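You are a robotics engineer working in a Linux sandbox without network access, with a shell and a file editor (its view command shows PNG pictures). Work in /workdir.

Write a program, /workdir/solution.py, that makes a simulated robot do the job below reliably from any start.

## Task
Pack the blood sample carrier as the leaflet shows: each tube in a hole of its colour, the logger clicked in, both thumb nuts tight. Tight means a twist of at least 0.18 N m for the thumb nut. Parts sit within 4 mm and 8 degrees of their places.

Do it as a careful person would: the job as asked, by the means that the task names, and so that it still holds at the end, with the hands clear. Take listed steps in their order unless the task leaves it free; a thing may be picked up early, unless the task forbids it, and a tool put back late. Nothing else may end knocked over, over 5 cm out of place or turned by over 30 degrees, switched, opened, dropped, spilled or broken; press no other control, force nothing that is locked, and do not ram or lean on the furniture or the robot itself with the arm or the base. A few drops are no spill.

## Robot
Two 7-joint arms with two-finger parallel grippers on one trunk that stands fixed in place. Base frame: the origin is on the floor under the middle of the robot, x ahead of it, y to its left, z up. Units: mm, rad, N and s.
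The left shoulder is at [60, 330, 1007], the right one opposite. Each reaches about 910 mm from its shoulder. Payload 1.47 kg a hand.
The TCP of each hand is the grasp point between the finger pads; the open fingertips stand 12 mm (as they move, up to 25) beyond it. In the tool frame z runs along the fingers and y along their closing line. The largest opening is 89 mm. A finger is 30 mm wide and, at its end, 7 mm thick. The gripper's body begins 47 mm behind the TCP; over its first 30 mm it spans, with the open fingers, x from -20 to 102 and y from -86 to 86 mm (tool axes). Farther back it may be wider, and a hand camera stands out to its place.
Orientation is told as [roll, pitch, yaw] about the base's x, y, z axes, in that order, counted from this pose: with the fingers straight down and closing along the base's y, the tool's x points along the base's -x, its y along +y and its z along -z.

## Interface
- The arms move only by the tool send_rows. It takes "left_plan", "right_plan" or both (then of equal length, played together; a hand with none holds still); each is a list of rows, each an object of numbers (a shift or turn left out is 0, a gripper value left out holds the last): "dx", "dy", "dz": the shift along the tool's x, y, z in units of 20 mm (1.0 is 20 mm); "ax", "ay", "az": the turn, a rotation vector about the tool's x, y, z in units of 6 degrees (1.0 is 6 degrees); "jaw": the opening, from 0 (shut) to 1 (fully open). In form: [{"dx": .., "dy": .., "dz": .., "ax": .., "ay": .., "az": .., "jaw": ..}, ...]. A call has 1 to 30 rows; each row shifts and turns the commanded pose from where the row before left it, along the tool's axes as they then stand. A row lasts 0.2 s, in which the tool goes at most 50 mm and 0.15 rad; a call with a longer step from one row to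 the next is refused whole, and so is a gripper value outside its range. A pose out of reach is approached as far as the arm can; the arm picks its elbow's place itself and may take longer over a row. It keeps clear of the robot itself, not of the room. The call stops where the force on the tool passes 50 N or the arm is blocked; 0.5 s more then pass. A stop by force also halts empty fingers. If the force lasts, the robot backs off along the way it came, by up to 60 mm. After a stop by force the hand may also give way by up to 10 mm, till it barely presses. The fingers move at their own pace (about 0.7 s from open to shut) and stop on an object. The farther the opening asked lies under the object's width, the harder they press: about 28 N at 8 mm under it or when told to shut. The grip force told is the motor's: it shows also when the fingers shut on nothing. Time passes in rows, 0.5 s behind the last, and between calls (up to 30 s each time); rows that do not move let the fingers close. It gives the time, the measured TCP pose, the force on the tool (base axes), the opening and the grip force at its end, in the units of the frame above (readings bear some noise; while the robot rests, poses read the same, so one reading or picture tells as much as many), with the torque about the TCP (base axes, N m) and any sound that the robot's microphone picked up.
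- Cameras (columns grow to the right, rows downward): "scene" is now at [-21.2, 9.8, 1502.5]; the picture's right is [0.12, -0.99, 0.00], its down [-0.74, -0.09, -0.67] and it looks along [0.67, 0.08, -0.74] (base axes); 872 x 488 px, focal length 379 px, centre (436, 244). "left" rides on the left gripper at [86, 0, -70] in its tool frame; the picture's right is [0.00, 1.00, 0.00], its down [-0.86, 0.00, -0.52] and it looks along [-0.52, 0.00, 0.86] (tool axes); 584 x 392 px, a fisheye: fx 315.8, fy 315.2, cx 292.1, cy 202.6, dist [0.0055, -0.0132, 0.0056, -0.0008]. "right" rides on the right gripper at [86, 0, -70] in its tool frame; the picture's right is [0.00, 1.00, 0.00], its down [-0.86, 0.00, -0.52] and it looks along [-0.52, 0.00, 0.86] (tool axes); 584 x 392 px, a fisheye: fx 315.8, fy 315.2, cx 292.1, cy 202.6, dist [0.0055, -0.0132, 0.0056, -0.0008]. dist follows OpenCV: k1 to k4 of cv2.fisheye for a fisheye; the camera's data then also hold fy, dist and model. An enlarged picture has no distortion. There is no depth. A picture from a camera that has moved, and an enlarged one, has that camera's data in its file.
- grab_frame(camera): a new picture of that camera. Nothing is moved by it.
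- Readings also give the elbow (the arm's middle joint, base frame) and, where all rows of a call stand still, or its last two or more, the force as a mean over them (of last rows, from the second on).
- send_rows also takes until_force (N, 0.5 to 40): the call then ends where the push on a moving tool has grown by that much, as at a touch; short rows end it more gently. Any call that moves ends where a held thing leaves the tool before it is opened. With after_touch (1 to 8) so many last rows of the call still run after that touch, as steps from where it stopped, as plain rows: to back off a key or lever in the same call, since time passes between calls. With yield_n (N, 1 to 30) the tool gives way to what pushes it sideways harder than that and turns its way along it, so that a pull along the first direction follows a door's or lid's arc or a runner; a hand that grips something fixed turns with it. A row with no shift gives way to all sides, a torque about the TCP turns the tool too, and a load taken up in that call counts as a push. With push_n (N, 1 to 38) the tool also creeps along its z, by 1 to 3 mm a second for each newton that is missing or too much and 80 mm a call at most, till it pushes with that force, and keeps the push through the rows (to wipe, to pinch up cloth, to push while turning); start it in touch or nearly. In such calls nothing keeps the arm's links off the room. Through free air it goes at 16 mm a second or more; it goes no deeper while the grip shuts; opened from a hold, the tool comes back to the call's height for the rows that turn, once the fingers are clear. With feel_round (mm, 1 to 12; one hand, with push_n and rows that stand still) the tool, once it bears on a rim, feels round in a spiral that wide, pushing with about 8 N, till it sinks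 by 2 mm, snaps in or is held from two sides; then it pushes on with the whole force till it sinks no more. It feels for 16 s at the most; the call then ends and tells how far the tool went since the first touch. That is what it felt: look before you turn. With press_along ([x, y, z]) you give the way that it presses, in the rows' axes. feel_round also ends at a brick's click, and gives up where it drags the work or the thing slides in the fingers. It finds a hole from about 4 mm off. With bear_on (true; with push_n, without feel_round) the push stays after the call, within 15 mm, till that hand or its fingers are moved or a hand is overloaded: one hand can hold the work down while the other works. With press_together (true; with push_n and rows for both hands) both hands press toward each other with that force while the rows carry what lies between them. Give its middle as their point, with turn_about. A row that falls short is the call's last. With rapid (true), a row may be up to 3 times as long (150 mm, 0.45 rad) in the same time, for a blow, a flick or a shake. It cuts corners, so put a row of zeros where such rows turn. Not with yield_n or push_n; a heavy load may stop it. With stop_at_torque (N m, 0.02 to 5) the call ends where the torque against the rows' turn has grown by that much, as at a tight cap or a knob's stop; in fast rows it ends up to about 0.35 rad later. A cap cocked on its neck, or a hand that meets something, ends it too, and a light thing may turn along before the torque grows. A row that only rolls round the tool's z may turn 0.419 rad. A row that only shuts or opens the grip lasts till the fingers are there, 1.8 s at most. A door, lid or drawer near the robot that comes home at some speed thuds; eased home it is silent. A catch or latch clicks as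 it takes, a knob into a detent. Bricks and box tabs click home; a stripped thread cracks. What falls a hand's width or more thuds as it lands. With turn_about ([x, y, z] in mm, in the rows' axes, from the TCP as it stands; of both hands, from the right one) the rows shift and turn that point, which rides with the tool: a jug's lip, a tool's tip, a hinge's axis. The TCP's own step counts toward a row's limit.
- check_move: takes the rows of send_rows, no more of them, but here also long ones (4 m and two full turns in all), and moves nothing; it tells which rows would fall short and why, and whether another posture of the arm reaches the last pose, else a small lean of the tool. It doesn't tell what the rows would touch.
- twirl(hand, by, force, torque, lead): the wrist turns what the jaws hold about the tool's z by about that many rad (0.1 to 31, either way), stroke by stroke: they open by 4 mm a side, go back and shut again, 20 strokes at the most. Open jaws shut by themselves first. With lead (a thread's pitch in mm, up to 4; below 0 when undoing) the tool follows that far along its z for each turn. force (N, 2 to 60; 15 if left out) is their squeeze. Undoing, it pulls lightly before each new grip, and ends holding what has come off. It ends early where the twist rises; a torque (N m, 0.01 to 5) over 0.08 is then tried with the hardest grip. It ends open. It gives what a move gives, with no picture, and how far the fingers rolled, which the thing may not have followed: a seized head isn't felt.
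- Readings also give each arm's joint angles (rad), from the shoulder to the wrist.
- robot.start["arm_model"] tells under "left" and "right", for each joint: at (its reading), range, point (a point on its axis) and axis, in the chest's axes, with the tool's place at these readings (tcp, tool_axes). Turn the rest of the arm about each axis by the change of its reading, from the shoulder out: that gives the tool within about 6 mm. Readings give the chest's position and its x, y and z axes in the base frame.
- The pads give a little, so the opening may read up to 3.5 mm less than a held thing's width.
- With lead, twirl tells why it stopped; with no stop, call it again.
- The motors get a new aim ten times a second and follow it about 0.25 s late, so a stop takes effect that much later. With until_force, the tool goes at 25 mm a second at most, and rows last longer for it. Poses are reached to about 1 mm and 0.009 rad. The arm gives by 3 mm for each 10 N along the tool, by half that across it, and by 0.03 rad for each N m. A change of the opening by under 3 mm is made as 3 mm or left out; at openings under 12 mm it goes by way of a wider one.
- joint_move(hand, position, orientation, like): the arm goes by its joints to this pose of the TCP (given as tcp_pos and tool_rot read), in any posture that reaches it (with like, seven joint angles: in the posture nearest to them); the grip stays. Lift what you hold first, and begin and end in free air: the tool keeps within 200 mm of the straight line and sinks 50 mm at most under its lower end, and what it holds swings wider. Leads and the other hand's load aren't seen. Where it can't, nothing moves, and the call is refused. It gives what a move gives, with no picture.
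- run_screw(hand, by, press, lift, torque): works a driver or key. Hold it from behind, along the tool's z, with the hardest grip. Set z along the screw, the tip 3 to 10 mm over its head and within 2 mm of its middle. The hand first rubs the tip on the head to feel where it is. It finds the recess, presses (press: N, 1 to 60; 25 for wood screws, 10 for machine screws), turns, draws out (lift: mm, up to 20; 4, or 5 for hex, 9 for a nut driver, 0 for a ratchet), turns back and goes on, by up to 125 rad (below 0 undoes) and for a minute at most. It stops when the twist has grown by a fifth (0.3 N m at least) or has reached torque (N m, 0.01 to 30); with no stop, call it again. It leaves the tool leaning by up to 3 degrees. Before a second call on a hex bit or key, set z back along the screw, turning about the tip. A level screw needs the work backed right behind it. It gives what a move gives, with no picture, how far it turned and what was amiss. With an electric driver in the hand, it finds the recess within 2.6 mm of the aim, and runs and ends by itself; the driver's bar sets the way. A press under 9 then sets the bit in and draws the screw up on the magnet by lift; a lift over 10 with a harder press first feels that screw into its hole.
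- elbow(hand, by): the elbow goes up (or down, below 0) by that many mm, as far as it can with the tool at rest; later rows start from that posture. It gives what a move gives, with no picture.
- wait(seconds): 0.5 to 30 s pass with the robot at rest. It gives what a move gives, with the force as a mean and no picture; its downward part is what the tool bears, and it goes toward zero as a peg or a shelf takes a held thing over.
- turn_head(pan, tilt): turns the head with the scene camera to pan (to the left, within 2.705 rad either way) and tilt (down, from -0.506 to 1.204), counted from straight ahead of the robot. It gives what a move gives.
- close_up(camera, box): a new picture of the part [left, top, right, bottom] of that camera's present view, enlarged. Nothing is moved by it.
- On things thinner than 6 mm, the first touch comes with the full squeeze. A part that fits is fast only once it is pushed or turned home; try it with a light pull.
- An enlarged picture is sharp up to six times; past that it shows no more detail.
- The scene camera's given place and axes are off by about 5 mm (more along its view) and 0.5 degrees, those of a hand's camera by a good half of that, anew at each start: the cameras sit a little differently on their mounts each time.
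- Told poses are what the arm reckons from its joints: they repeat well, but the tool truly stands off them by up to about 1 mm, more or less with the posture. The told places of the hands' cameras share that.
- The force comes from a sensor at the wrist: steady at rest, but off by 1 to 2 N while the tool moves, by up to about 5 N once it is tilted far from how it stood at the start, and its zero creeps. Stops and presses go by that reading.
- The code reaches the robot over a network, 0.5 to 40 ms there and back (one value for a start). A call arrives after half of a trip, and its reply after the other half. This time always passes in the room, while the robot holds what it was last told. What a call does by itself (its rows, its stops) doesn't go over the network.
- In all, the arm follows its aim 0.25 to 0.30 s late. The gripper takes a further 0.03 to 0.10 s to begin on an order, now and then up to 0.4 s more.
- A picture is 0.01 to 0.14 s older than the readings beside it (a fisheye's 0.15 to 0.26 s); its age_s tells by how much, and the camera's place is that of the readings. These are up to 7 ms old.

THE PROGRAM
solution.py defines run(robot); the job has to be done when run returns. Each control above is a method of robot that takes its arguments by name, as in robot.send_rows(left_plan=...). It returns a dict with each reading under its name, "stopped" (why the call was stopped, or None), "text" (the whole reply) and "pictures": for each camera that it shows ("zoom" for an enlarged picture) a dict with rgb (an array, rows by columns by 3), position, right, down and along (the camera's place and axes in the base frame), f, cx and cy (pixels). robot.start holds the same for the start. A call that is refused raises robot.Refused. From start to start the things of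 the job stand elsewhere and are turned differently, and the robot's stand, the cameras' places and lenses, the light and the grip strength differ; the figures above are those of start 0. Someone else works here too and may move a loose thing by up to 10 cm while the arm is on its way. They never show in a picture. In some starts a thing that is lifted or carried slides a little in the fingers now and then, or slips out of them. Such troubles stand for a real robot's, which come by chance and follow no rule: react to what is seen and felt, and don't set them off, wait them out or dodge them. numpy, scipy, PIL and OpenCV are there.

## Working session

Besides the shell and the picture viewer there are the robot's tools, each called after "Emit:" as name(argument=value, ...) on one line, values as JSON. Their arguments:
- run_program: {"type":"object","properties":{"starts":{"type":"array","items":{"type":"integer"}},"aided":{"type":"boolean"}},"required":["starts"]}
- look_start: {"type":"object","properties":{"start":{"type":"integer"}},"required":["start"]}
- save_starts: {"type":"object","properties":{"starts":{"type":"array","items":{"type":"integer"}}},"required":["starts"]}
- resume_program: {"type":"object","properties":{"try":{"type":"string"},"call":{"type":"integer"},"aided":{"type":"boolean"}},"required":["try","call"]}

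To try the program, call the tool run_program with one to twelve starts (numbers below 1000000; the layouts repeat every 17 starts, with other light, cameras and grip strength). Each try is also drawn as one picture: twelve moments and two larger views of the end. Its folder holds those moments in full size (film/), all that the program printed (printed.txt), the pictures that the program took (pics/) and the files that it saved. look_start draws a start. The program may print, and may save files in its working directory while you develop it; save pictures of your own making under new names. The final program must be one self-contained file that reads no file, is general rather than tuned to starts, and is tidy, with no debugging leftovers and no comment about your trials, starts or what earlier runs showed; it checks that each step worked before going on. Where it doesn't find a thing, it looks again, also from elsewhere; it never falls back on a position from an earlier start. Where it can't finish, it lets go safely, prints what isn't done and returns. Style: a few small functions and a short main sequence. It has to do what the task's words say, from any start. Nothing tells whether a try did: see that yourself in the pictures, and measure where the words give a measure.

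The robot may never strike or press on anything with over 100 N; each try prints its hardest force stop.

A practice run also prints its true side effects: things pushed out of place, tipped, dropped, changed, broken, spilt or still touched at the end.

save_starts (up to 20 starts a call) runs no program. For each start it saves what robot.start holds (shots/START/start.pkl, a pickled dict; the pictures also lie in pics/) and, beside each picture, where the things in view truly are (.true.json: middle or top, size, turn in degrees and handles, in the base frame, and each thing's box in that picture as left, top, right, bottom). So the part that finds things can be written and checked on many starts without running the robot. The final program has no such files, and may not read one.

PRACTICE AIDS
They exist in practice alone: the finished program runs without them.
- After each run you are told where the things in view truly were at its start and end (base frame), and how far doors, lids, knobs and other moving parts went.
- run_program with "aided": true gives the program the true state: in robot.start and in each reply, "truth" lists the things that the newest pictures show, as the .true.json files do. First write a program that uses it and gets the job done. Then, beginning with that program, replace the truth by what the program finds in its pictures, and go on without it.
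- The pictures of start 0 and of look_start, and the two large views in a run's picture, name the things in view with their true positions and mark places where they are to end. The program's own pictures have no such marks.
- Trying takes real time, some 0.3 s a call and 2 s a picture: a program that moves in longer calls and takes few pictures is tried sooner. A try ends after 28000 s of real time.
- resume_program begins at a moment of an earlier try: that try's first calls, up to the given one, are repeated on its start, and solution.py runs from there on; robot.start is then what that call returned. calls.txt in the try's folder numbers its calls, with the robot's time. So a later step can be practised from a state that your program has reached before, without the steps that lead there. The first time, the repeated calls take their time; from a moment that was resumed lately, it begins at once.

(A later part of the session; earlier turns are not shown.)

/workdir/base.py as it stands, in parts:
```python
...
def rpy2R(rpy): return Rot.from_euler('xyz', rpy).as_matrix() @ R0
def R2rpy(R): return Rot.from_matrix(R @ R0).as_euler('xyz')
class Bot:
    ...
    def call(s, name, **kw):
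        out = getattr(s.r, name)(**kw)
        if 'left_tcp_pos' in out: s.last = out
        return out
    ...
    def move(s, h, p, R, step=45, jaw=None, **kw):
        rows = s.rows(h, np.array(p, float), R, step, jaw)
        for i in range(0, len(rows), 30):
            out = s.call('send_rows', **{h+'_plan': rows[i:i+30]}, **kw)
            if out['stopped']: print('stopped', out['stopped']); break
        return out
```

Emit:
run_program(starts=[0], aided=true)

```text
start 0: the program ran to its end; ended at 10 s after 9 calls; force stops 0; side effects: none; picture: runs/003_start0/film.png
truly, at the start (base frame, mm): sample carrier middle [732.0, 102.0, 803.0], turned -106.0 degrees; white tube rack middle [687.0, 485.0, 761.0], turned 174.0 degrees; carrier lid middle [676.0, -179.0, 796.0], turned -95.0 degrees; purple sample tube middle [694.0, 307.0, 788.0], turned -89.0 degrees; purple sample tube middle [732.0, 268.0, 788.0], turned -89.0 degrees; red sample tube middle [692.0, 387.0, 788.0], turned -39.0 degrees; red sample tube middle [731.0, 348.0, 788.0], turned -39.0 degrees; yellow sample tube middle [694.0, 267.0, 788.0], turned -114.0 degrees; yellow sample tube middle [730.0, 388.0, 788.0], turned -114.0 degrees; green sample tube middle [693.0, 347.0, 788.0], turned -64.0 degrees; green sample tube middle [732.0, 308.0, 788.0], turned -64.0 degrees; cool pack middle [790.0, -83.0, 784.0], turned -69.0 degrees; cool pack middle [561.0, -113.0, 784.0], turned 114.0 degrees; temperature logger middle [578.0, 92.0, 782.0], turned -103.0 degrees; thumb nut middle [541.0, -240.0, 749.0], turned 73.0 degrees; thumb nut middle [526.0, 134.0, 749.0], turned -121.0 degrees
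truly, at the end (base frame, mm): sample carrier middle [732.0, 102.0, 803.0], turned -106.0 degrees; white tube rack middle [687.0, 485.0, 761.0], turned 174.0 degrees; carrier lid middle [676.0, -179.0, 796.0], turned -95.0 degrees; purple sample tube middle [694.0, 307.0, 788.0], turned -89.0 degrees; purple sample tube middle [732.0, 268.0, 788.0], turned -89.0 degrees; red sample tube middle [692.0, 387.0, 788.0], turned -39.0 degrees; red sample tube middle [731.0, 348.0, 788.0], turned -39.0 degrees; yellow sample tube middle [694.0, 267.0, 788.0], turned -114.0 degrees; yellow sample tube middle [730.0, 388.0, 788.0], turned -114.0 degrees; green sample tube middle [693.0, 347.0, 788.0], turned -64.0 degrees; green sample tube middle [732.0, 308.0, 788.0], turned -64.0 degrees; cool pack middle [790.0, -83.0, 784.0], turned -69.0 degrees; cool pack middle [561.0, -113.0, 784.0], turned 114.0 degrees; temperature logger middle [578.0, 92.0, 782.0], turned -103.0 degrees; thumb nut middle [541.0, -240.0, 749.0], turned 73.0 degrees; thumb nut middle [526.0, 134.0, 749.0], turned -121.0 degrees
, -0.1]
right_moment: [0.0, 0.02, -0.01]
right_width: 88.8
right_grip_force: 0.1
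right_joint angles: [1.136, -0.648, -1.1, 1.81, -0.569, 1.648, -3.058]
right_elbow: [35.9, -493.0, 1255.1]
chest position: [-0.0, 0.2, 1007.0]
chest axes: [[1.0, 0.0, 0.0], [0.0, 1.0, 0.0], [0.0, 0.0, 1.0]]
head pan, tilt: [0.002, 0.749]
dict_keys(['stopped', 'text', 't', 'left_tcp_pos', 'left_tool_rot', 'left_ft_force', 'left_moment', 'left_width', 'left_grip_force', 'left_joint angles', 'left_elbow', 'right_tcp_pos', 'right_tool_rot', 'right_ft_force', 'right_moment', 'right_width', 'right_grip_force', 'right_joint angles', 'right_elbow', 'chest position', 'chest axes', 'head pan, tilt', 'truth', 'pictures']) dict_keys([])
taken
dict_keys(['stopped', 'text', 'taken', 'truth', 'pictures']) dict_keys(['scene'])
3.49 times; it has an f, cx and cy of its own
{'position': array([-1.6500e+01,  1.0000e-01,  1.5096e+03]), 'right': array([ 0.0013, -1.    ,  0.    ]), 'down': array([-0.6812, -0.0009, -0.7321]), 'along': array([ 0.7321,  0.0009, -0.6812]), 'f': 1322.6, 'cx': 456.9, 'cy': 536.8, 'age_s': 0.078, 'rgb': (488, 872, 3)}
1.74 times; it has an f, cx and cy of its own
{'position': array([-1.6500e+01,  1.0000e-01,  1.5096e+03]), 'right': array([ 0.0013, -1.    ,  0.    ]), 'down': array([-0.6812, -0.0009, -0.7321]), 'along': array([ 0.7321,  0.0009, -0.6812]), 'f': 661.7, 'cx': 411.6, 'cy': 224.8, 'age_s': 0.098, 'rgb': (488, 872, 3)}
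t: 9.8
left_tcp_pos: [649.2, 92.5, 999.3]
left_tool_rot: [0.006, -0.504, 0.0]
left_ft_force: [0.3, -0.1, 0.2]
left_moment: [0.02, 0.07, 0.02]
left_width: 88.8
left_grip_force: 0.0
left_joint angles: [-1.588, -0.778, 1.717, 1.775, 0.831, 0.82, 3.067]
left_elbow: [116.0, 120.1, 1210.0]
right_tcp_pos: [450.3, -500.0, 1099.9]
right_tool_rot: [0.0, 0.0, 0.0]
right_ft_force: [0.1, 0.0, -0.1]
right_moment: [-0.01, 0.02, 0.0]
right_width: 88.8
right_grip_force: 0.1
right_joint angles: [1.136, -0.648, -1.1, 1.81, -0.569, 1.648, -3.058]
right_elbow: [35.9, -493.0, 1255.1]
left joints allow a turn about the tool's z of: [6.283, 0.0]
chest position: [-0.0, 0.2, 1007.0]
chest axes: [[1.0, 0.0, 0.0], [0.0, 1.0, 0.0], [0.0, 0.0, 1.0]]
head pan, tilt: [0.002, 0.749]
1.55 times; it has an f, cx and cy of its own
{'position': array([ 539.8,   91.3, 1017.8]), 'right': array([-0.0029,  1.    ,  0.0046]), 'down': array([ 0.5002, -0.0026,  0.8659]), 'along': array([ 0.8659,  0.0048, -0.5002]), 'f': 489.4, 'cx': 292.1, 'cy': 196.8, 'age_s': 0.168, 'rgb': (584, 584, 3)}
```

```bash
cd /workdir; ls -R runs/003_start0; cat runs/003_start0/calls.txt | cut -c1-300; head -40 runs/003_start0/printed.txt
```

```text
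runs/003_start0:
calls.txt
film
film.png
pics
printed.txt
solution.py

runs/003_start0/film:
00_0s.png
01_0s.png
02_6s.png
03_6s.png
04_6s.png
05_6s.png
06_6s.png
07_6s.png
08_6s.png
09_6s.png
10_10s.png
11_10s.png

runs/003_start0/pics:
000_left.json
000_left.png
000_right.json
000_right.png
000_scene.json
000_scene.png
005_scene.json
005_scene.png
006_zoom.json
006_zoom.png
007_zoom.json
007_zoom.png
009_left.json
009_left.png
010_zoom.json
010_zoom.png
1 2.6 s send_rows
2 4.9 s send_rows
3 6.0 s turn_head
4 6.0 s grab_frame
5 6.0 s close_up
6 6.0 s close_up
7 9.8 s send_rows
8 9.8 s grab_frame
9 9.8 s close_up
['Refused', 'start']
t: 2.6
left_tcp_pos: [475.8, 355.4, 1029.4]
left_tool_rot: [-0.003, 0.002, 0.002]
left_ft_force: [0.4, 0.2, 0.4]
left_moment: [-0.02, 0.07, 0.0]
left_width: 88.8
left_grip_force: 0.0
left_joint angles: [-1.047, -0.339, 0.857, 2.073, 0.265, 1.306, 2.854]
left_elbow: [62.2, 254.0, 1295.0]
right_tcp_pos: [450.8, -500.0, 1099.7]
right_tool_rot: [0.002, 0.0, 0.003]
right_ft_force: [0.1, 0.2, 0.0]
right_moment: [-0.02, 0.01, 0.01]
right_width: 88.8
right_grip_force: 0.0
right_joint angles: [1.141, -0.649, -1.105, 1.806, -0.569, 1.649, -3.061]
right_elbow: [37.2, -493.0, 1254.9]
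right joints allow a turn about the tool's z of: [6.283, -0.524]
chest position: [-0.0, 0.4, 1007.0]
chest axes: [[1.0, 0.0, 0.0], [0.0, 1.0, -0.0002], [0.0, 0.0002, 1.0]]
head pan, tilt: [0.12, 0.834]
dict_keys(['stopped', 'text', 't', 'left_tcp_pos', 'left_tool_rot', 'left_ft_force', 'left_moment', 'left_width', 'left_grip_force', 'left_joint angles', 'left_elbow', 'right_tcp_pos', 'right_tool_rot', 'right_ft_force', 'right_moment', 'right_width', 'right_grip_force', 'right_joint angles', 'right_elbow', "right joints allow a turn about the tool's z of", 'chest position', 'chest axes', 'head pan, tilt', 'truth', 'pictures']) dict_keys([])
t: 6.0
left_tcp_pos: [450.3, 558.5, 1100.4]
left_tool_rot: [-0.003, 0.0, 0.002]
left_ft_force: [0.5, 0.1, 0.4]
left_moment: [-0.01, 0.08, 0.0]
left_width: 88.8
left_grip_force: 0.1
left_joint angles: [-1.183, -0.101, 0.613, 1.749, 0.059, 1.478, 2.564]
left_elbow: [93.0, 330.9, 1303.1]
right_tcp_pos: [450.3, -500.1, 1099.9]
right_tool_rot: [0.0, 0.0, 0.0]
right_ft_force: [0.1, 0.0, -0.1]
right_moment: [0.0, 0.02, -0.01]
right_width: 88.8
right_grip_force: 0.1
right_joint angles: [1.136, -0.648, -1.1, 1.81, -0.569, 1.648, -3.058]
right_elbow: [35.9, -493.0, 1255.1]
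```

View /workdir/runs/003_start0/film.png

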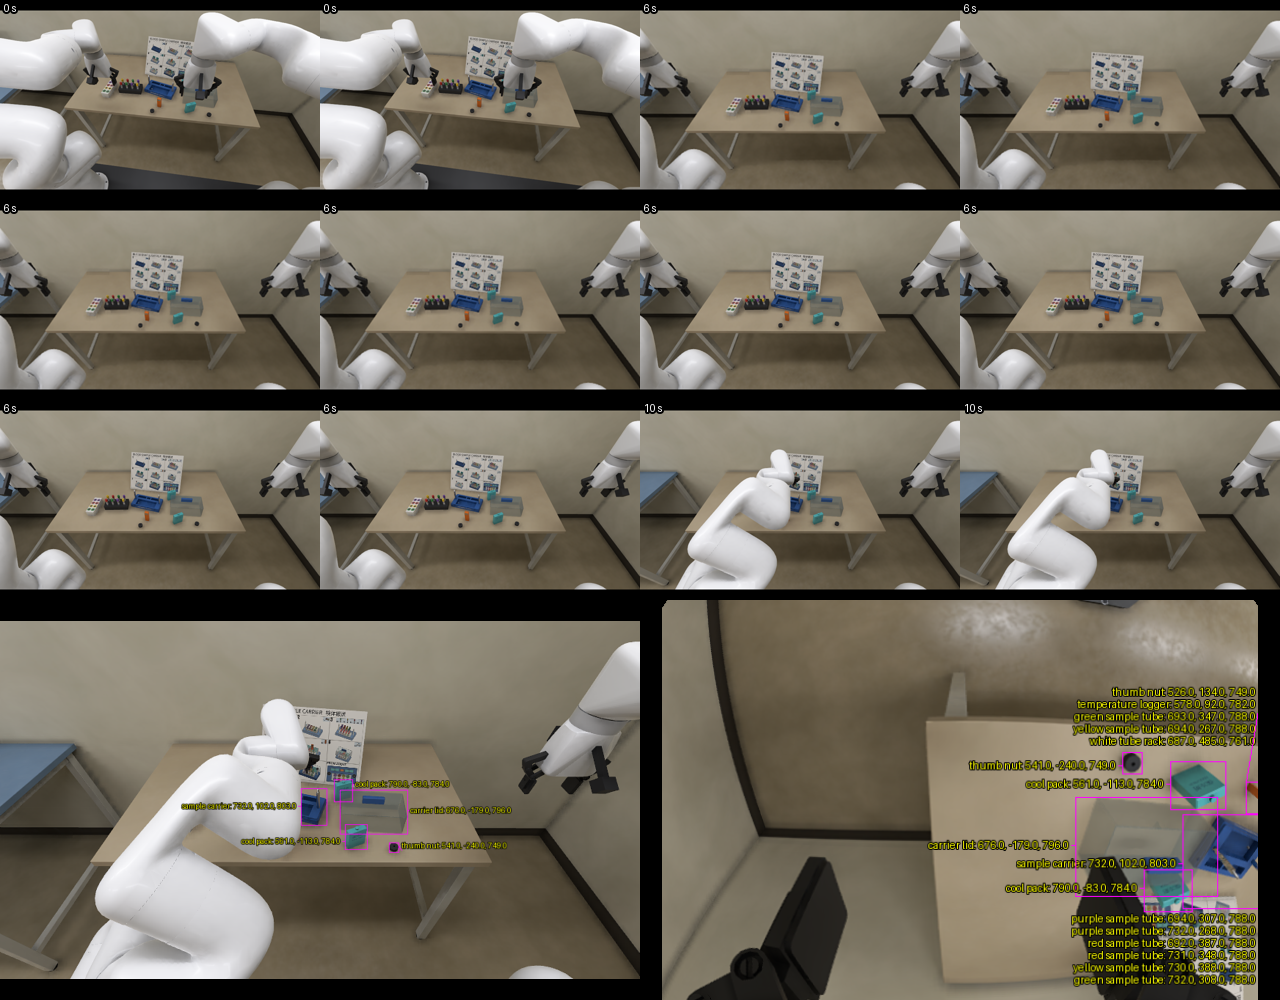

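View /workdir/runs/003_start0/pics/006_zoom.png

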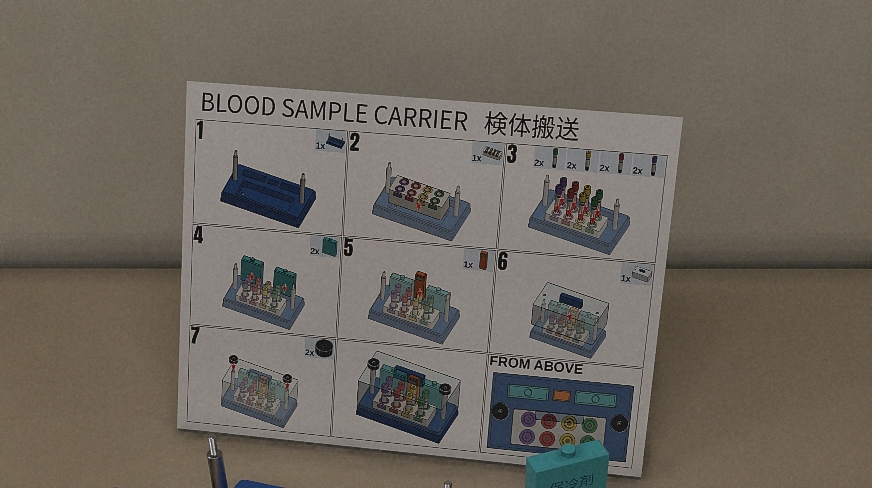

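View /workdir/runs/003_start0/pics/007_zoom.png

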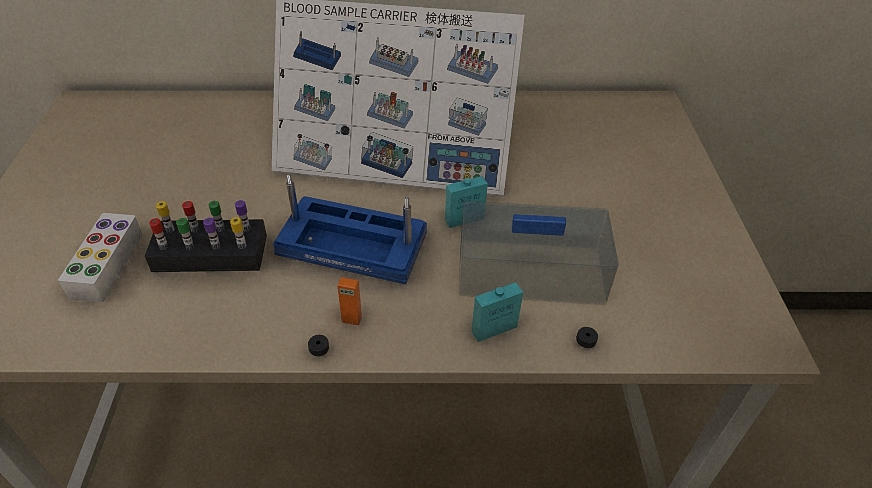

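View /workdir/runs/003_start0/pics/010_zoom.png

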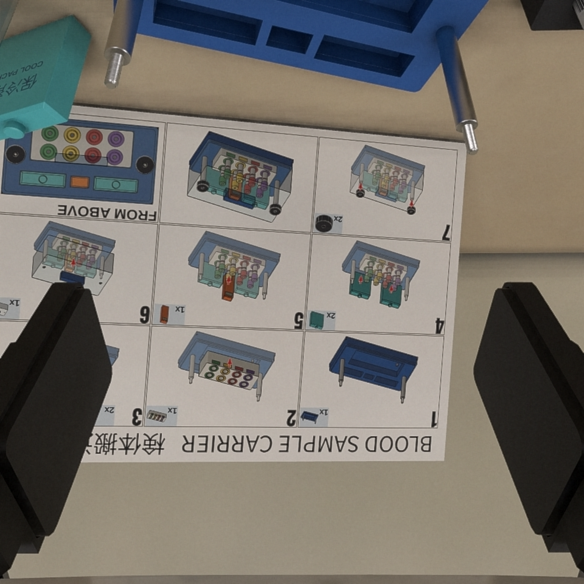

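```bash
cd /workdir; cat base.py > solution.py; cat >> solution.py <<'E'
def proj(pic, P):
    d = np.asarray(P, float) - pic['position']
    x, y, z = d @ pic['right'], d @ pic['down'], d @ pic['along']
    if pic.get('model') == 'fisheye':
        r = np.hypot(x, y); th = np.arctan2(r, z); k = pic['dist']
        td = th*(1+k[0]*th**2+k[1]*th**4+k[2]*th**6+k[3]*th**8)
        s = td/np.maximum(r, 1e-9)
        return np.stack([pic['cx']+pic['f']*x*s, pic['cy']+pic['fy']*y*s], -1)
    return np.stack([pic['cx']+pic['f']*x/z, pic['cy']+pic['f']*y/z], -1)
def zoom(b, cam, pic, P, half):
    u, v = proj(pic, P)
    H, W = pic['rgb'].shape[:2]
    u = np.clip(u, half, W-half); v = np.clip(v, half, H-half)
    return b.call('close_up', camera=cam, box=[int(u-half), int(v-half), int(u+half), int(v+half)])['pictures']['zoom']
def view(b, h, target, dist, yaw, pitch, halves):
    R = rpy2R([0, pitch, yaw])
    along = R @ np.array([-0.52, 0, 0.86]); along /= np.linalg.norm(along)
    cam = np.array(target) - dist*along
    p = cam - R @ np.array([86, 0, -70])
    o = b.move(h, p, R)
    print(h, p, o[h+'_tcp_pos'], o[h+'_tool_rot'], o[h+'_joint angles'])
    pic = b.call('grab_frame', camera=h)['pictures'][h]
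    for hh in halves: zoom(b, h, pic, target, hh)
    return pic
def run(robot):
    b = Bot(robot)
    o = b.move('right', [450, -500, 1100], rpy2R([0,0,0]))
    o = b.move('left', [650, 60, 1000], rpy2R([0,-0.5,0]))
    pic = b.call('grab_frame', camera='left')['pictures']['left']
    for box in ([100,150,220,250],[200,150,320,250],[280,150,400,250],[100,220,220,320],[200,220,320,320],[280,220,400,320]):
        b.call('close_up', camera='left', box=box)
    view(b, 'left', [732,102,770], 280, -0.28, 0.54, [130, 60])
    view(b, 'left', [732,102,770], 280, -0.28, 0.0, [130])
    view(b, 'left', [687,485,770], 240, 0, 0.4, [100])
    view(b, 'left', [687,485,770], 240, -1.2, -0.2, [100])
    view(b, 'left', [712,327,800], 220, 0, 0.0, [120])
    view(b, 'left', [560,110,770], 240, 0, 0.0, [80])
    o = b.move('left', [450, 560, 1100], rpy2R([0,0,0]))
    view(b, 'right', [676,-179,820], 280, 0, 0.0, [140])
    view(b, 'right', [676,-179,820], 280, 0, 0.54, [140])
    view(b, 'right', [541,-240,750], 260, 0, 0.3, [40])
E
```

```text
(no output)
```

Emit:
run_program(starts=[0], aided=true)

```text
start 0: the program ran to its end; ended at 25 s after 38 calls; force stops 0; side effects: none; picture: runs/004_start0/film.png
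truly, at the start (base frame, mm): sample carrier middle [732.0, 102.0, 803.0], turned -106.0 degrees; white tube rack middle [687.0, 485.0, 761.0], turned 174.0 degrees; carrier lid middle [676.0, -179.0, 796.0], turned -95.0 degrees; purple sample tube middle [694.0, 307.0, 788.0], turned -89.0 degrees; purple sample tube middle [732.0, 268.0, 788.0], turned -89.0 degrees; red sample tube middle [692.0, 387.0, 788.0], turned -39.0 degrees; red sample tube middle [731.0, 348.0, 788.0], turned -39.0 degrees; yellow sample tube middle [694.0, 267.0, 788.0], turned -114.0 degrees; yellow sample tube middle [730.0, 388.0, 788.0], turned -114.0 degrees; green sample tube middle [693.0, 347.0, 788.0], turned -64.0 degrees; green sample tube middle [732.0, 308.0, 788.0], turned -64.0 degrees; cool pack middle [790.0, -83.0, 784.0], turned -69.0 degrees; cool pack middle [561.0, -113.0, 784.0], turned 114.0 degrees; temperature logger middle [578.0, 92.0, 782.0], turned -103.0 degrees; thumb nut middle [541.0, -240.0, 749.0], turned 73.0 degrees; thumb nut middle [526.0, 134.0, 749.0], turned -121.0 degrees
truly, at the end (base frame, mm): sample carrier middle [732.0, 102.0, 803.0], turned -106.0 degrees; white tube rack middle [687.0, 485.0, 761.0], turned 174.0 degrees; carrier lid middle [676.0, -179.0, 796.0], turned -95.0 degrees; purple sample tube middle [694.0, 307.0, 788.0], turned -89.0 degrees; purple sample tube middle [732.0, 268.0, 788.0], turned -89.0 degrees; red sample tube middle [692.0, 387.0, 788.0], turned -39.0 degrees; red sample tube middle [731.0, 348.0, 788.0], turned -39.0 degrees; yellow sample tube middle [694.0, 267.0, 788.0], turned -114.0 degrees; yellow sample tube middle [730.0, 388.0, 788.0], turned -114.0 degrees; green sample tube middle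 [693.0, 347.0, 788.0], turned -64.0 degrees; green sample tube middle [732.0, 308.0, 788.0], turned -64.0 degrees; cool pack middle [790.0, -83.0, 784.0], turned -69.0 degrees; cool pack middle [561.0, -113.0, 784.0], turned 114.0 degrees; temperature logger middle [578.0, 92.0, 782.0], turned -103.0 degrees; thumb nut middle [541.0, -240.0, 749.0], turned 73.0 degrees; thumb nut middle [526.0, 134.0, 749.0], turned -121.0 degrees
left [767.27106331  91.85765317 945.74264074] [697.9, 72.6, 978.2] [0.038, -0.077, -0.117] [-2.29, -1.206, 1.573, 0.77, 1.276, 1.749, 3.067]
left [675.41554022 118.27110618 939.6049554 ] [674.8, 117.9, 940.0] [-0.003, -0.009, -0.281] [-2.159, -1.213, 1.574, 1.107, 1.253, 1.719, 2.712]
left [704.5510719  485.         909.55749681] [692.7, 364.2, 920.9] [-0.01, 0.262, -0.092] [-3.056, -1.251, 2.009, 0.288, 0.998, 2.012, 2.848]
left [663.69511848 544.94368881 895.09185309] [663.5, 544.6, 895.5] [0.0, -0.2, -1.199] [-2.89, -1.014, 1.95, 1.262, 1.1, 1.527, 1.07]
left [684.16774544 327.         918.26103639] [683.9, 327.2, 917.6] [0.003, -0.002, 0.003] [-2.36, -1.11, 1.703, 1.328, 1.091, 1.56, 2.63]
left [521.81935866 110.         905.37567606] [520.7, 111.2, 907.8] [0.0, -0.003, 0.002] [-1.51, -1.089, 1.492, 1.894, 1.091, 1.485, 2.883]
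right [ 617.12258511 -179.          989.6049554 ] [616.9, -178.6, 989.1] [-0.002, 0.002, -0.002] [2.545, -0.702, -1.89, 1.475, -0.665, 1.443, -2.475]
right [ 712.70034204 -179.          995.74264074] [657.3, -178.7, 992.4] [0.0, 0.227, 0.002] [3.07, -1.019, -2.121, 0.609, -0.724, 1.95, -2.667]
right [ 539.70241828 -240.          910.02087127] [539.5, -240.1, 910.1] [0.0, 0.295, 0.002] [2.306, -0.88, -1.751, 1.684, -0.696, 1.588, -2.454]
```

```bash
cd /workdir; ls runs/004_start0/pics/*.png; cat > mont.py <<'E'
import sys,cv2,numpy as np
# usage: mont.py out cols size rot files...
out,cols,size,rot=sys.argv[1],int(sys.argv[2]),int(sys.argv[3]),int(sys.argv[4])
ims=[]
for f in sys.argv[5:]:
    im=cv2.imread(f)
    if rot: im=im[::-1,::-1]
    s=size/max(im.shape[:2]); im=cv2.resize(im,None,fx=s,fy=s,interpolation=cv2.INTER_AREA if s<1 else cv2.INTER_CUBIC)
    cv2.putText(im,f.split('/')[-1][:-4],(4,14),0,.45,(0,255,255),1)
    ims.append(im)
H=max(i.shape[0] for i in ims);W=max(i.shape[1] for i in ims)
rows=(len(ims)+cols-1)//cols
M=np.zeros((rows*H,cols*W,3),np.uint8)
for k,i in enumerate(ims): M[k//cols*H:k//cols*H+i.shape[0],k%cols*W:k%cols*W+i.shape[1]]=i
cv2.imwrite(out,M)
E
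cd runs/004_start0/pics; python3 /workdir/mont.py /workdir/m.png 3 584 1 010_zoom.png 009_zoom.png 008_zoom.png 007_zoom.png 006_zoom.png 005_zoom.png
```

```text
runs/004_start0/pics/000_left.png
runs/004_start0/pics/000_right.png
runs/004_start0/pics/000_scene.png
runs/004_start0/pics/003_left.png
runs/004_start0/pics/004_zoom.png
runs/004_start0/pics/005_zoom.png
runs/004_start0/pics/006_zoom.png
runs/004_start0/pics/007_zoom.png
runs/004_start0/pics/008_zoom.png
runs/004_start0/pics/009_zoom.png
runs/004_start0/pics/012_left.png
runs/004_start0/pics/013_zoom.png
runs/004_start0/pics/014_zoom.png
runs/004_start0/pics/016_left.png
runs/004_start0/pics/017_zoom.png
runs/004_start0/pics/019_left.png
runs/004_start0/pics/020_zoom.png
runs/004_start0/pics/023_left.png
runs/004_start0/pics/024_zoom.png
runs/004_start0/pics/026_left.png
runs/004_start0/pics/027_zoom.png
runs/004_start0/pics/029_left.png
runs/004_start0/pics/030_zoom.png
runs/004_start0/pics/034_right.png
runs/004_start0/pics/035_zoom.png
runs/004_start0/pics/037_right.png
runs/004_start0/pics/038_zoom.png
runs/004_start0/pics/040_right.png
runs/004_start0/pics/041_zoom.png[ WARN:0@0.006] global loadsave.cpp:275 findDecoder imread_('010_zoom.png'): can't open/read file: check file path/integrity
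Traceback (most recent call last):
  File "/workdir/mont.py", line 7, in <module>
    if rot: im=im[::-1,::-1]
               ~~^^^^^^^^^^^
TypeError: 'NoneType' object is not subscriptable
```

View /workdir/m.png

```text
The path /workdir/m.png does not exist. Please provide a valid path.
```

```bash
cd /workdir/runs/004_start0/pics; python3 /workdir/mont.py /workdir/m.png 3 584 1 009_zoom.png 008_zoom.png 007_zoom.png 006_zoom.png 005_zoom.png 004_zoom.png;  python3 /workdir/mont.py /workdir/m2.png 3 584 1 013_zoom.png 014_zoom.png 017_zoom.png 020_zoom.png 024_zoom.png 027_zoom.png 030_zoom.png 035_zoom.png 038_zoom.png
```

```text
(no output)
```

View /workdir/m.png

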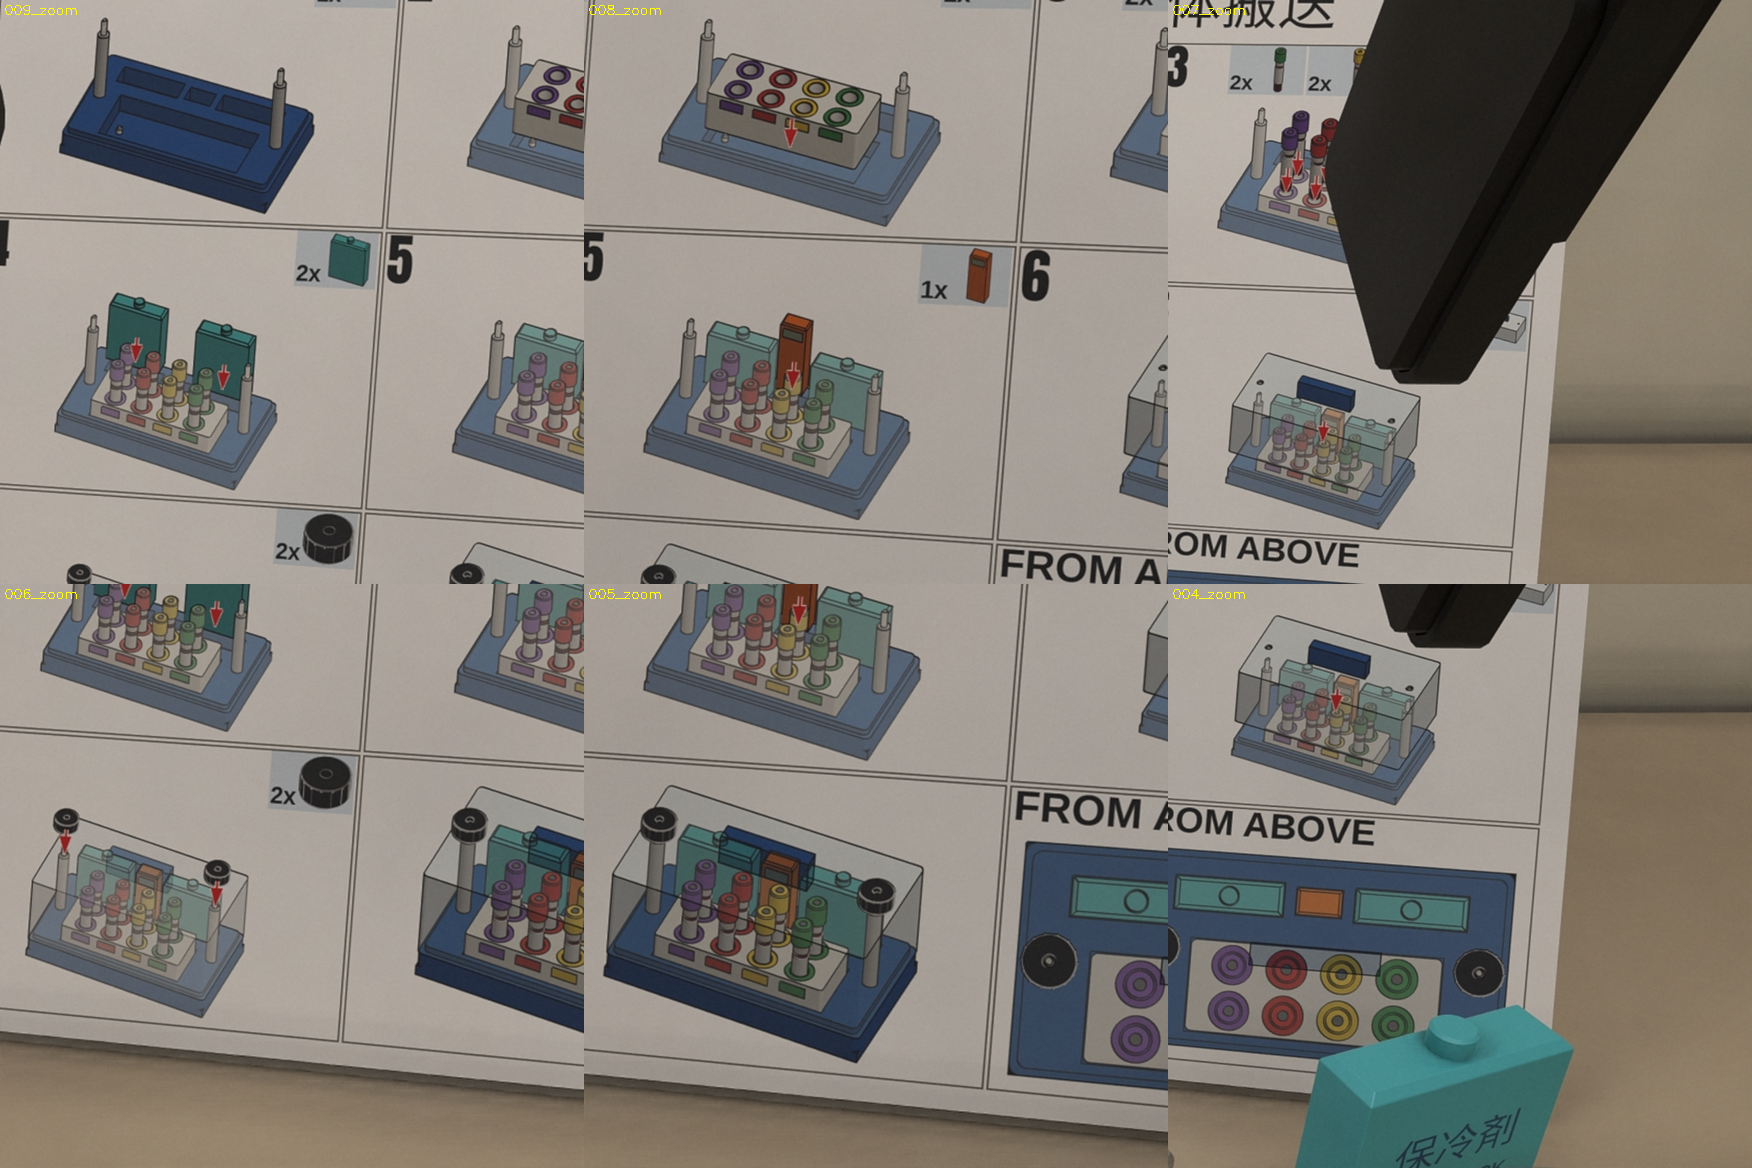

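View /workdir/m2.png

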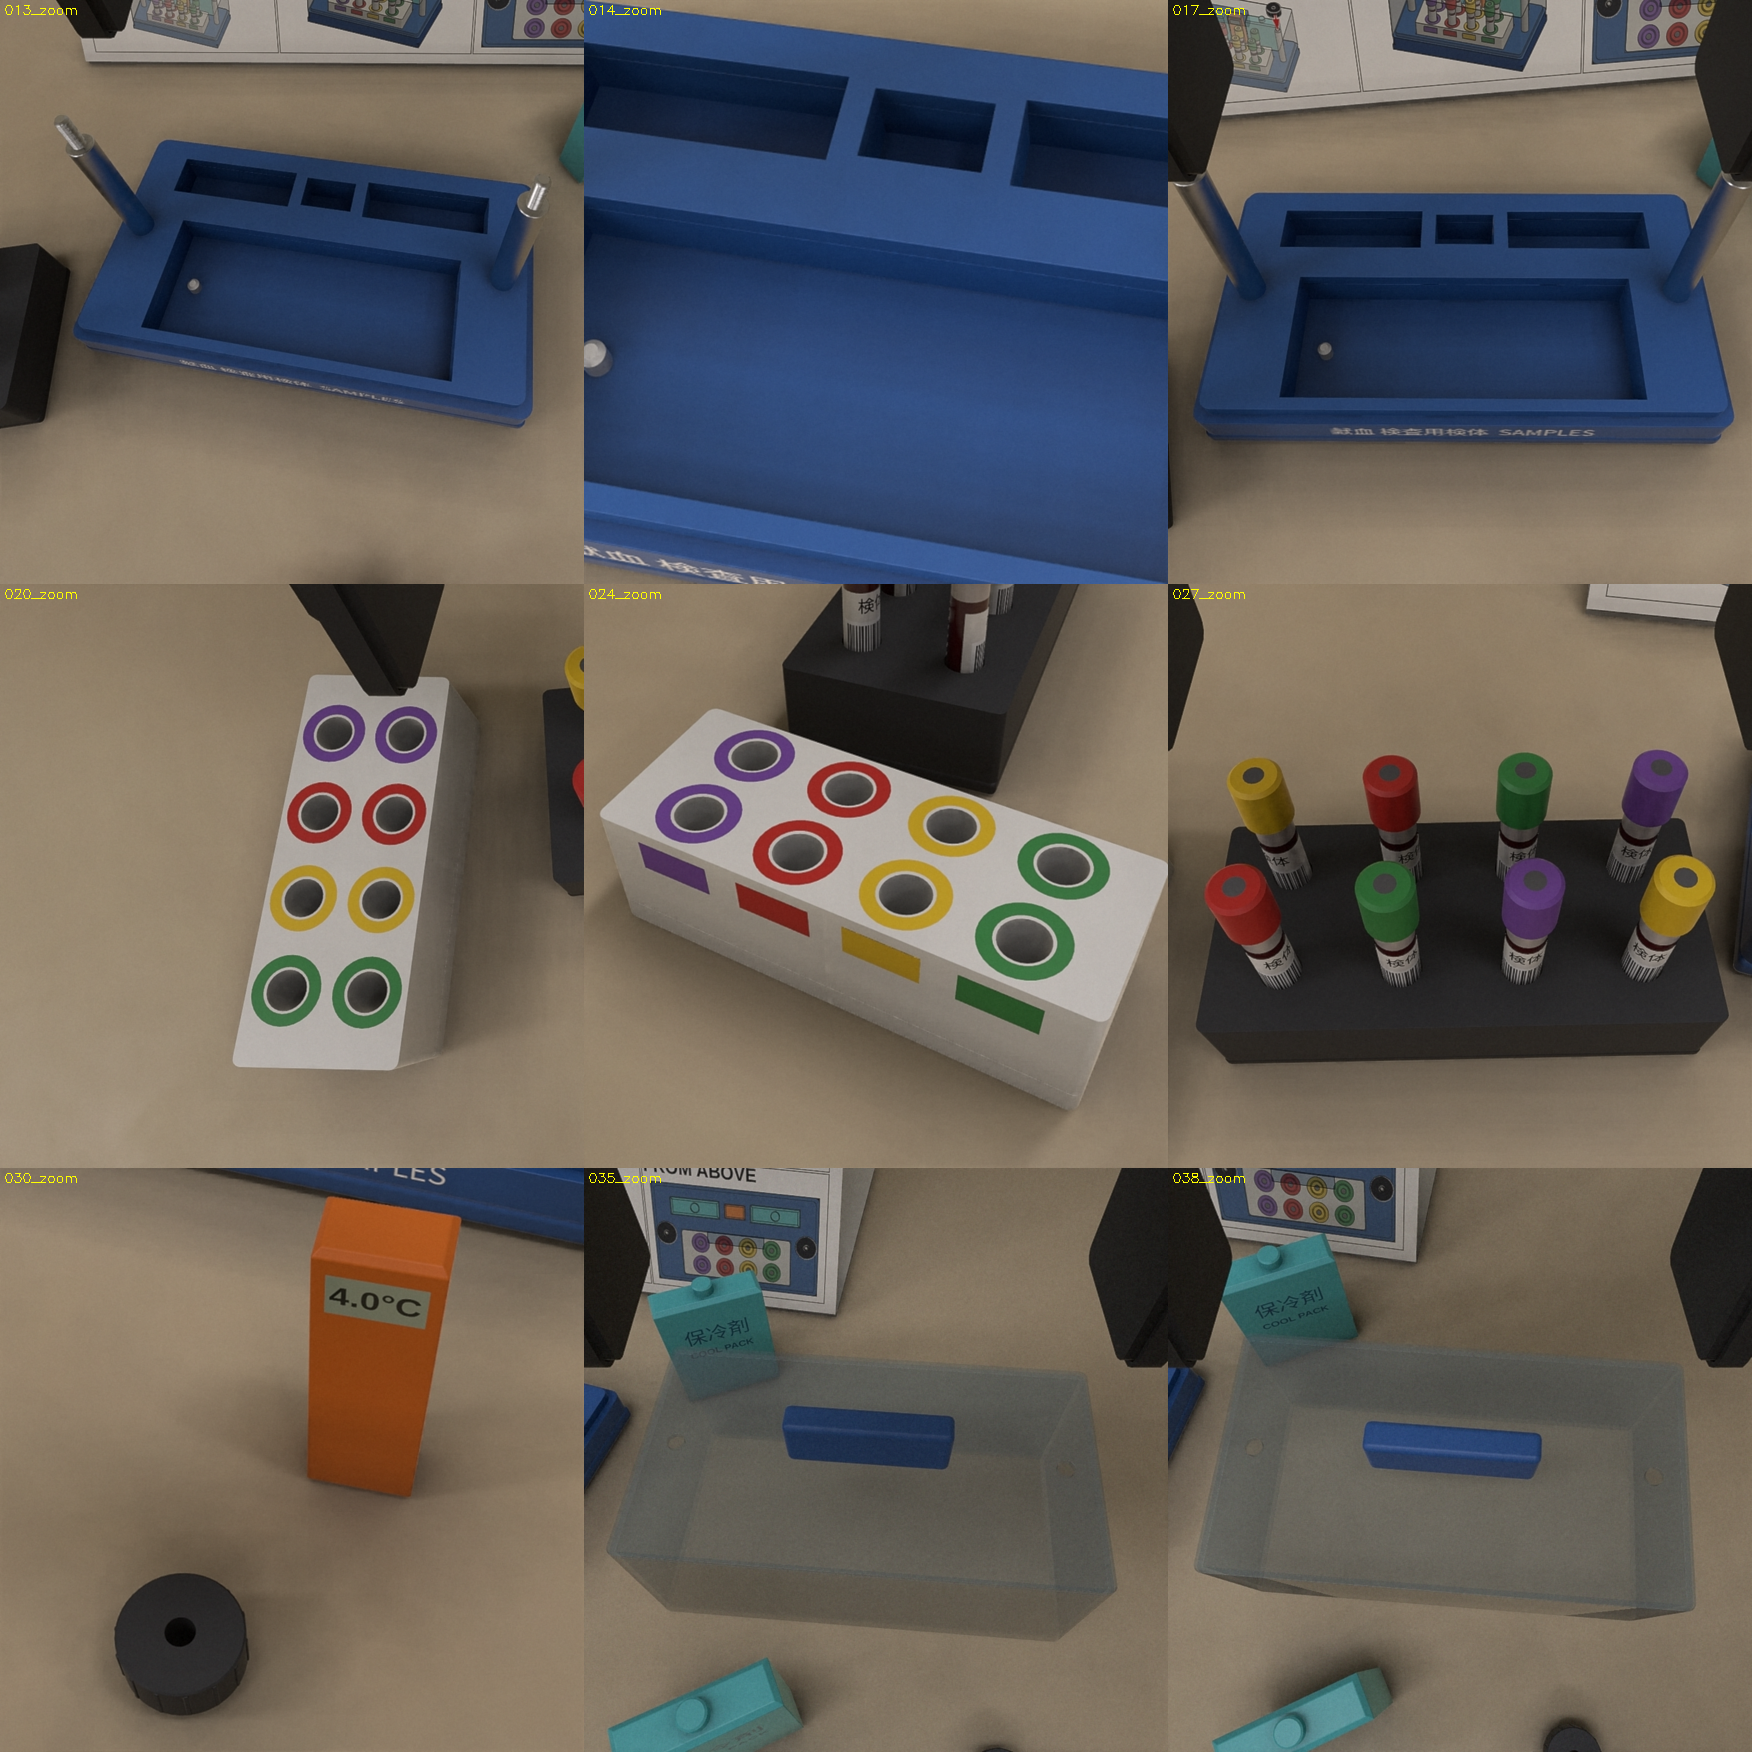

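```bash
cd /workdir; cat > kin.py <<'E'
import numpy as np, pickle
from scipy.spatial.transform import Rotation as Rot
from scipy.optimize import least_squares
from base import rpy2R
d=pickle.load(open('shots/0/start.pkl','rb'))
M=d['arm_model']
def fk(h,q,pts=False):
    m=M[h]; R=np.eye(3); t=np.zeros(3); P=[];A=[]
    for i in range(7):
        p=np.array(m['point'][i]); a=np.array(m['axis'][i]); a/=np.linalg.norm(a)
        P.append(R@p+t); A.append(R@a)
        Ri=Rot.from_rotvec(a*(q[i]-m['at'][i])).as_matrix()
        t=t+R@(p-Ri@p); R=R@Ri
    tcp=R@np.array(m['tcp'])+t+[0,0,1007]; Rt=R@np.array(m['tool_axes']).T
    return (tcp,Rt,np.array(P),np.array(A)) if pts else (tcp,Rt)
if __name__=='__main__':
    np.set_printoptions(precision=2,suppress=True)
    for h in M:
        t,R,P,A=fk(h,np.zeros(7),True); print(h,t-[0,0,1007]);print(R);print(np.hstack([P,A]))
    print(fk('left',[-2.159, -1.213, 1.574, 1.107, 1.253, 1.719, 2.712]))
    print(fk('right',[2.306, -0.88, -1.751, 1.684, -0.696, 1.588, -2.454]))
E
python3 kin.py
```

```text
left [-41.06 329.85 882.41]
[[-1.  0. -0.]
 [-0. -1. -0.]
 [-0. -0.  1.]]
[[ 60.   330.     0.     0.     0.    -1.  ]
 [ 60.   330.     0.    -0.     1.     0.  ]
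 [ 59.98 329.99 293.04   0.     0.    -1.  ]
 [112.49 330.03 293.03  -0.     1.     0.  ]
 [ 34.95 329.97 635.55   0.     0.    -1.  ]
 [ 34.95 329.97 635.55   0.     1.     0.  ]
 [-41.02 329.95 732.61   0.     0.    -1.  ]]
right [ -41.25 -330.01  882.35]
[[-1.  0. -0.]
 [-0. -1.  0.]
 [-0.  0.  1.]]
[[  60.   -330.      0.      0.      0.      1.  ]
 [  60.   -330.      0.     -0.      1.      0.  ]
 [  60.   -330.01  292.95   -0.      0.      1.  ]
 [ 112.42 -330.01  292.97   -0.      1.     -0.  ]
 [  34.8  -329.99  635.51   -0.     -0.      1.  ]
 [  34.8  -329.99  635.51   -0.      1.     -0.  ]
 [ -41.23 -330.04  732.55   -0.      0.      1.  ]]
(array([674.76, 117.85, 940.16]), array([[-0.96,  0.28,  0.01],
       [ 0.28,  0.96, -0.01],
       [-0.01, -0.  , -1.  ]]))
(array([ 538.94, -240.12,  909.45]), array([[-0.96, -0.  , -0.29],
       [-0.  ,  1.  ,  0.  ],
       [ 0.29,  0.  , -0.96]]))
```

```bash
cd /workdir; cat >> base.py <<'E'
def proj(pic, P):
    d = np.asarray(P, float) - pic['position']
    x, y, z = d @ pic['right'], d @ pic['down'], d @ pic['along']
    if pic.get('model') == 'fisheye':
        r = np.hypot(x, y); th = np.arctan2(r, z); k = pic['dist']
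        td = th*(1+k[0]*th**2+k[1]*th**4+k[2]*th**6+k[3]*th**8)
        s = td/np.maximum(r, 1e-9)
        return np.stack([pic['cx']+pic['f']*x*s, pic['cy']+pic['fy']*y*s], -1)
    return np.stack([pic['cx']+pic['f']*x/z, pic['cy']+pic['f']*y/z], -1)
def tool(psi, lean):
    """camera toward azimuth psi, wrist leaned away from it"""
    return Rot.from_euler('z', psi).as_matrix() @ Rot.from_euler('y', -lean).as_matrix() @ np.diag([1.0, -1.0, -1.0])
def show(o, h, tag=''):
    print(tag, o['t'], o[h+'_tcp_pos'], o[h+'_tool_rot'], 'q', o[h+'_joint angles'], 'F', o[h+'_ft_force'], 'w', o[h+'_width'], o[h+'_grip_force'], o['stopped'])
E
cat base.py > solution.py; cat >> solution.py <<'E'
def run(robot):
    b = Bot(robot)
    for h, s in (('left', 1), ('right', -1)):
        o = b.call('joint_move', hand=h, position=[500, 400*s, 1020], orientation=[float(a) for a in R2rpy(tool(0, 0.4))], like=[0, 0.2, 0, 1.9, 0, 1.2, 0])
        show(o, h, 'jm')
    print(o['text'])
    h = 'left'
    R = tool(0, 0.4)
    print(R2rpy(R))
    for p in ([600, 200, 980], [700, 100, 960], [770, 0, 960], [650, -100, 960], [600, 300, 960]):
        o = b.move(h, p, R); show(o, h, p)
        o = b.call('wait', seconds=1); show(o, h, ' wait')
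        o = b.call('send_rows', left_plan=[{'dx': 0}]); show(o, h, ' zero')
        o = b.move(h, p, R); show(o, h, ' again')
        o = b.move(h, p, R); show(o, h, ' again')
    for i in range(6):
        o = b.call('send_rows', left_plan=[{'dy': 0.01}]); show(o, h, ' 0.2mm')
    # gripper seen from the side
    o = b.move('left', [560, 150, 950], tool(0, 0)); show(o, 'left')
    o = b.move('right', [560, -130, 940], tool(-np.pi/2, -1.0)); show(o, 'right')
    b.call('close_up', camera='right', box=[132, 20, 452, 340])
    for jaw in (1, 0.75, 0.5, 0.3, 0.15, 0):
        o = b.call('send_rows', left_plan=[{'jaw': jaw}]*3); show(o, 'left', jaw)
        b.call('close_up', camera='right', box=[192, 80, 392, 280])
        b.call('close_up', camera='left', box=[122, 52, 462, 392])
    o = b.move('left', [560, 150, 950], tool(np.pi/2, 0)); show(o, 'left')
    for jaw in (0, 0.15, 0.3, 0.5, 0.75, 1):
        o = b.call('send_rows', left_plan=[{'jaw': jaw}]*3); show(o, 'left', jaw)
        b.call('close_up', camera='right', box=[172, 60, 412, 300])
E
```

```text
(no output)
```

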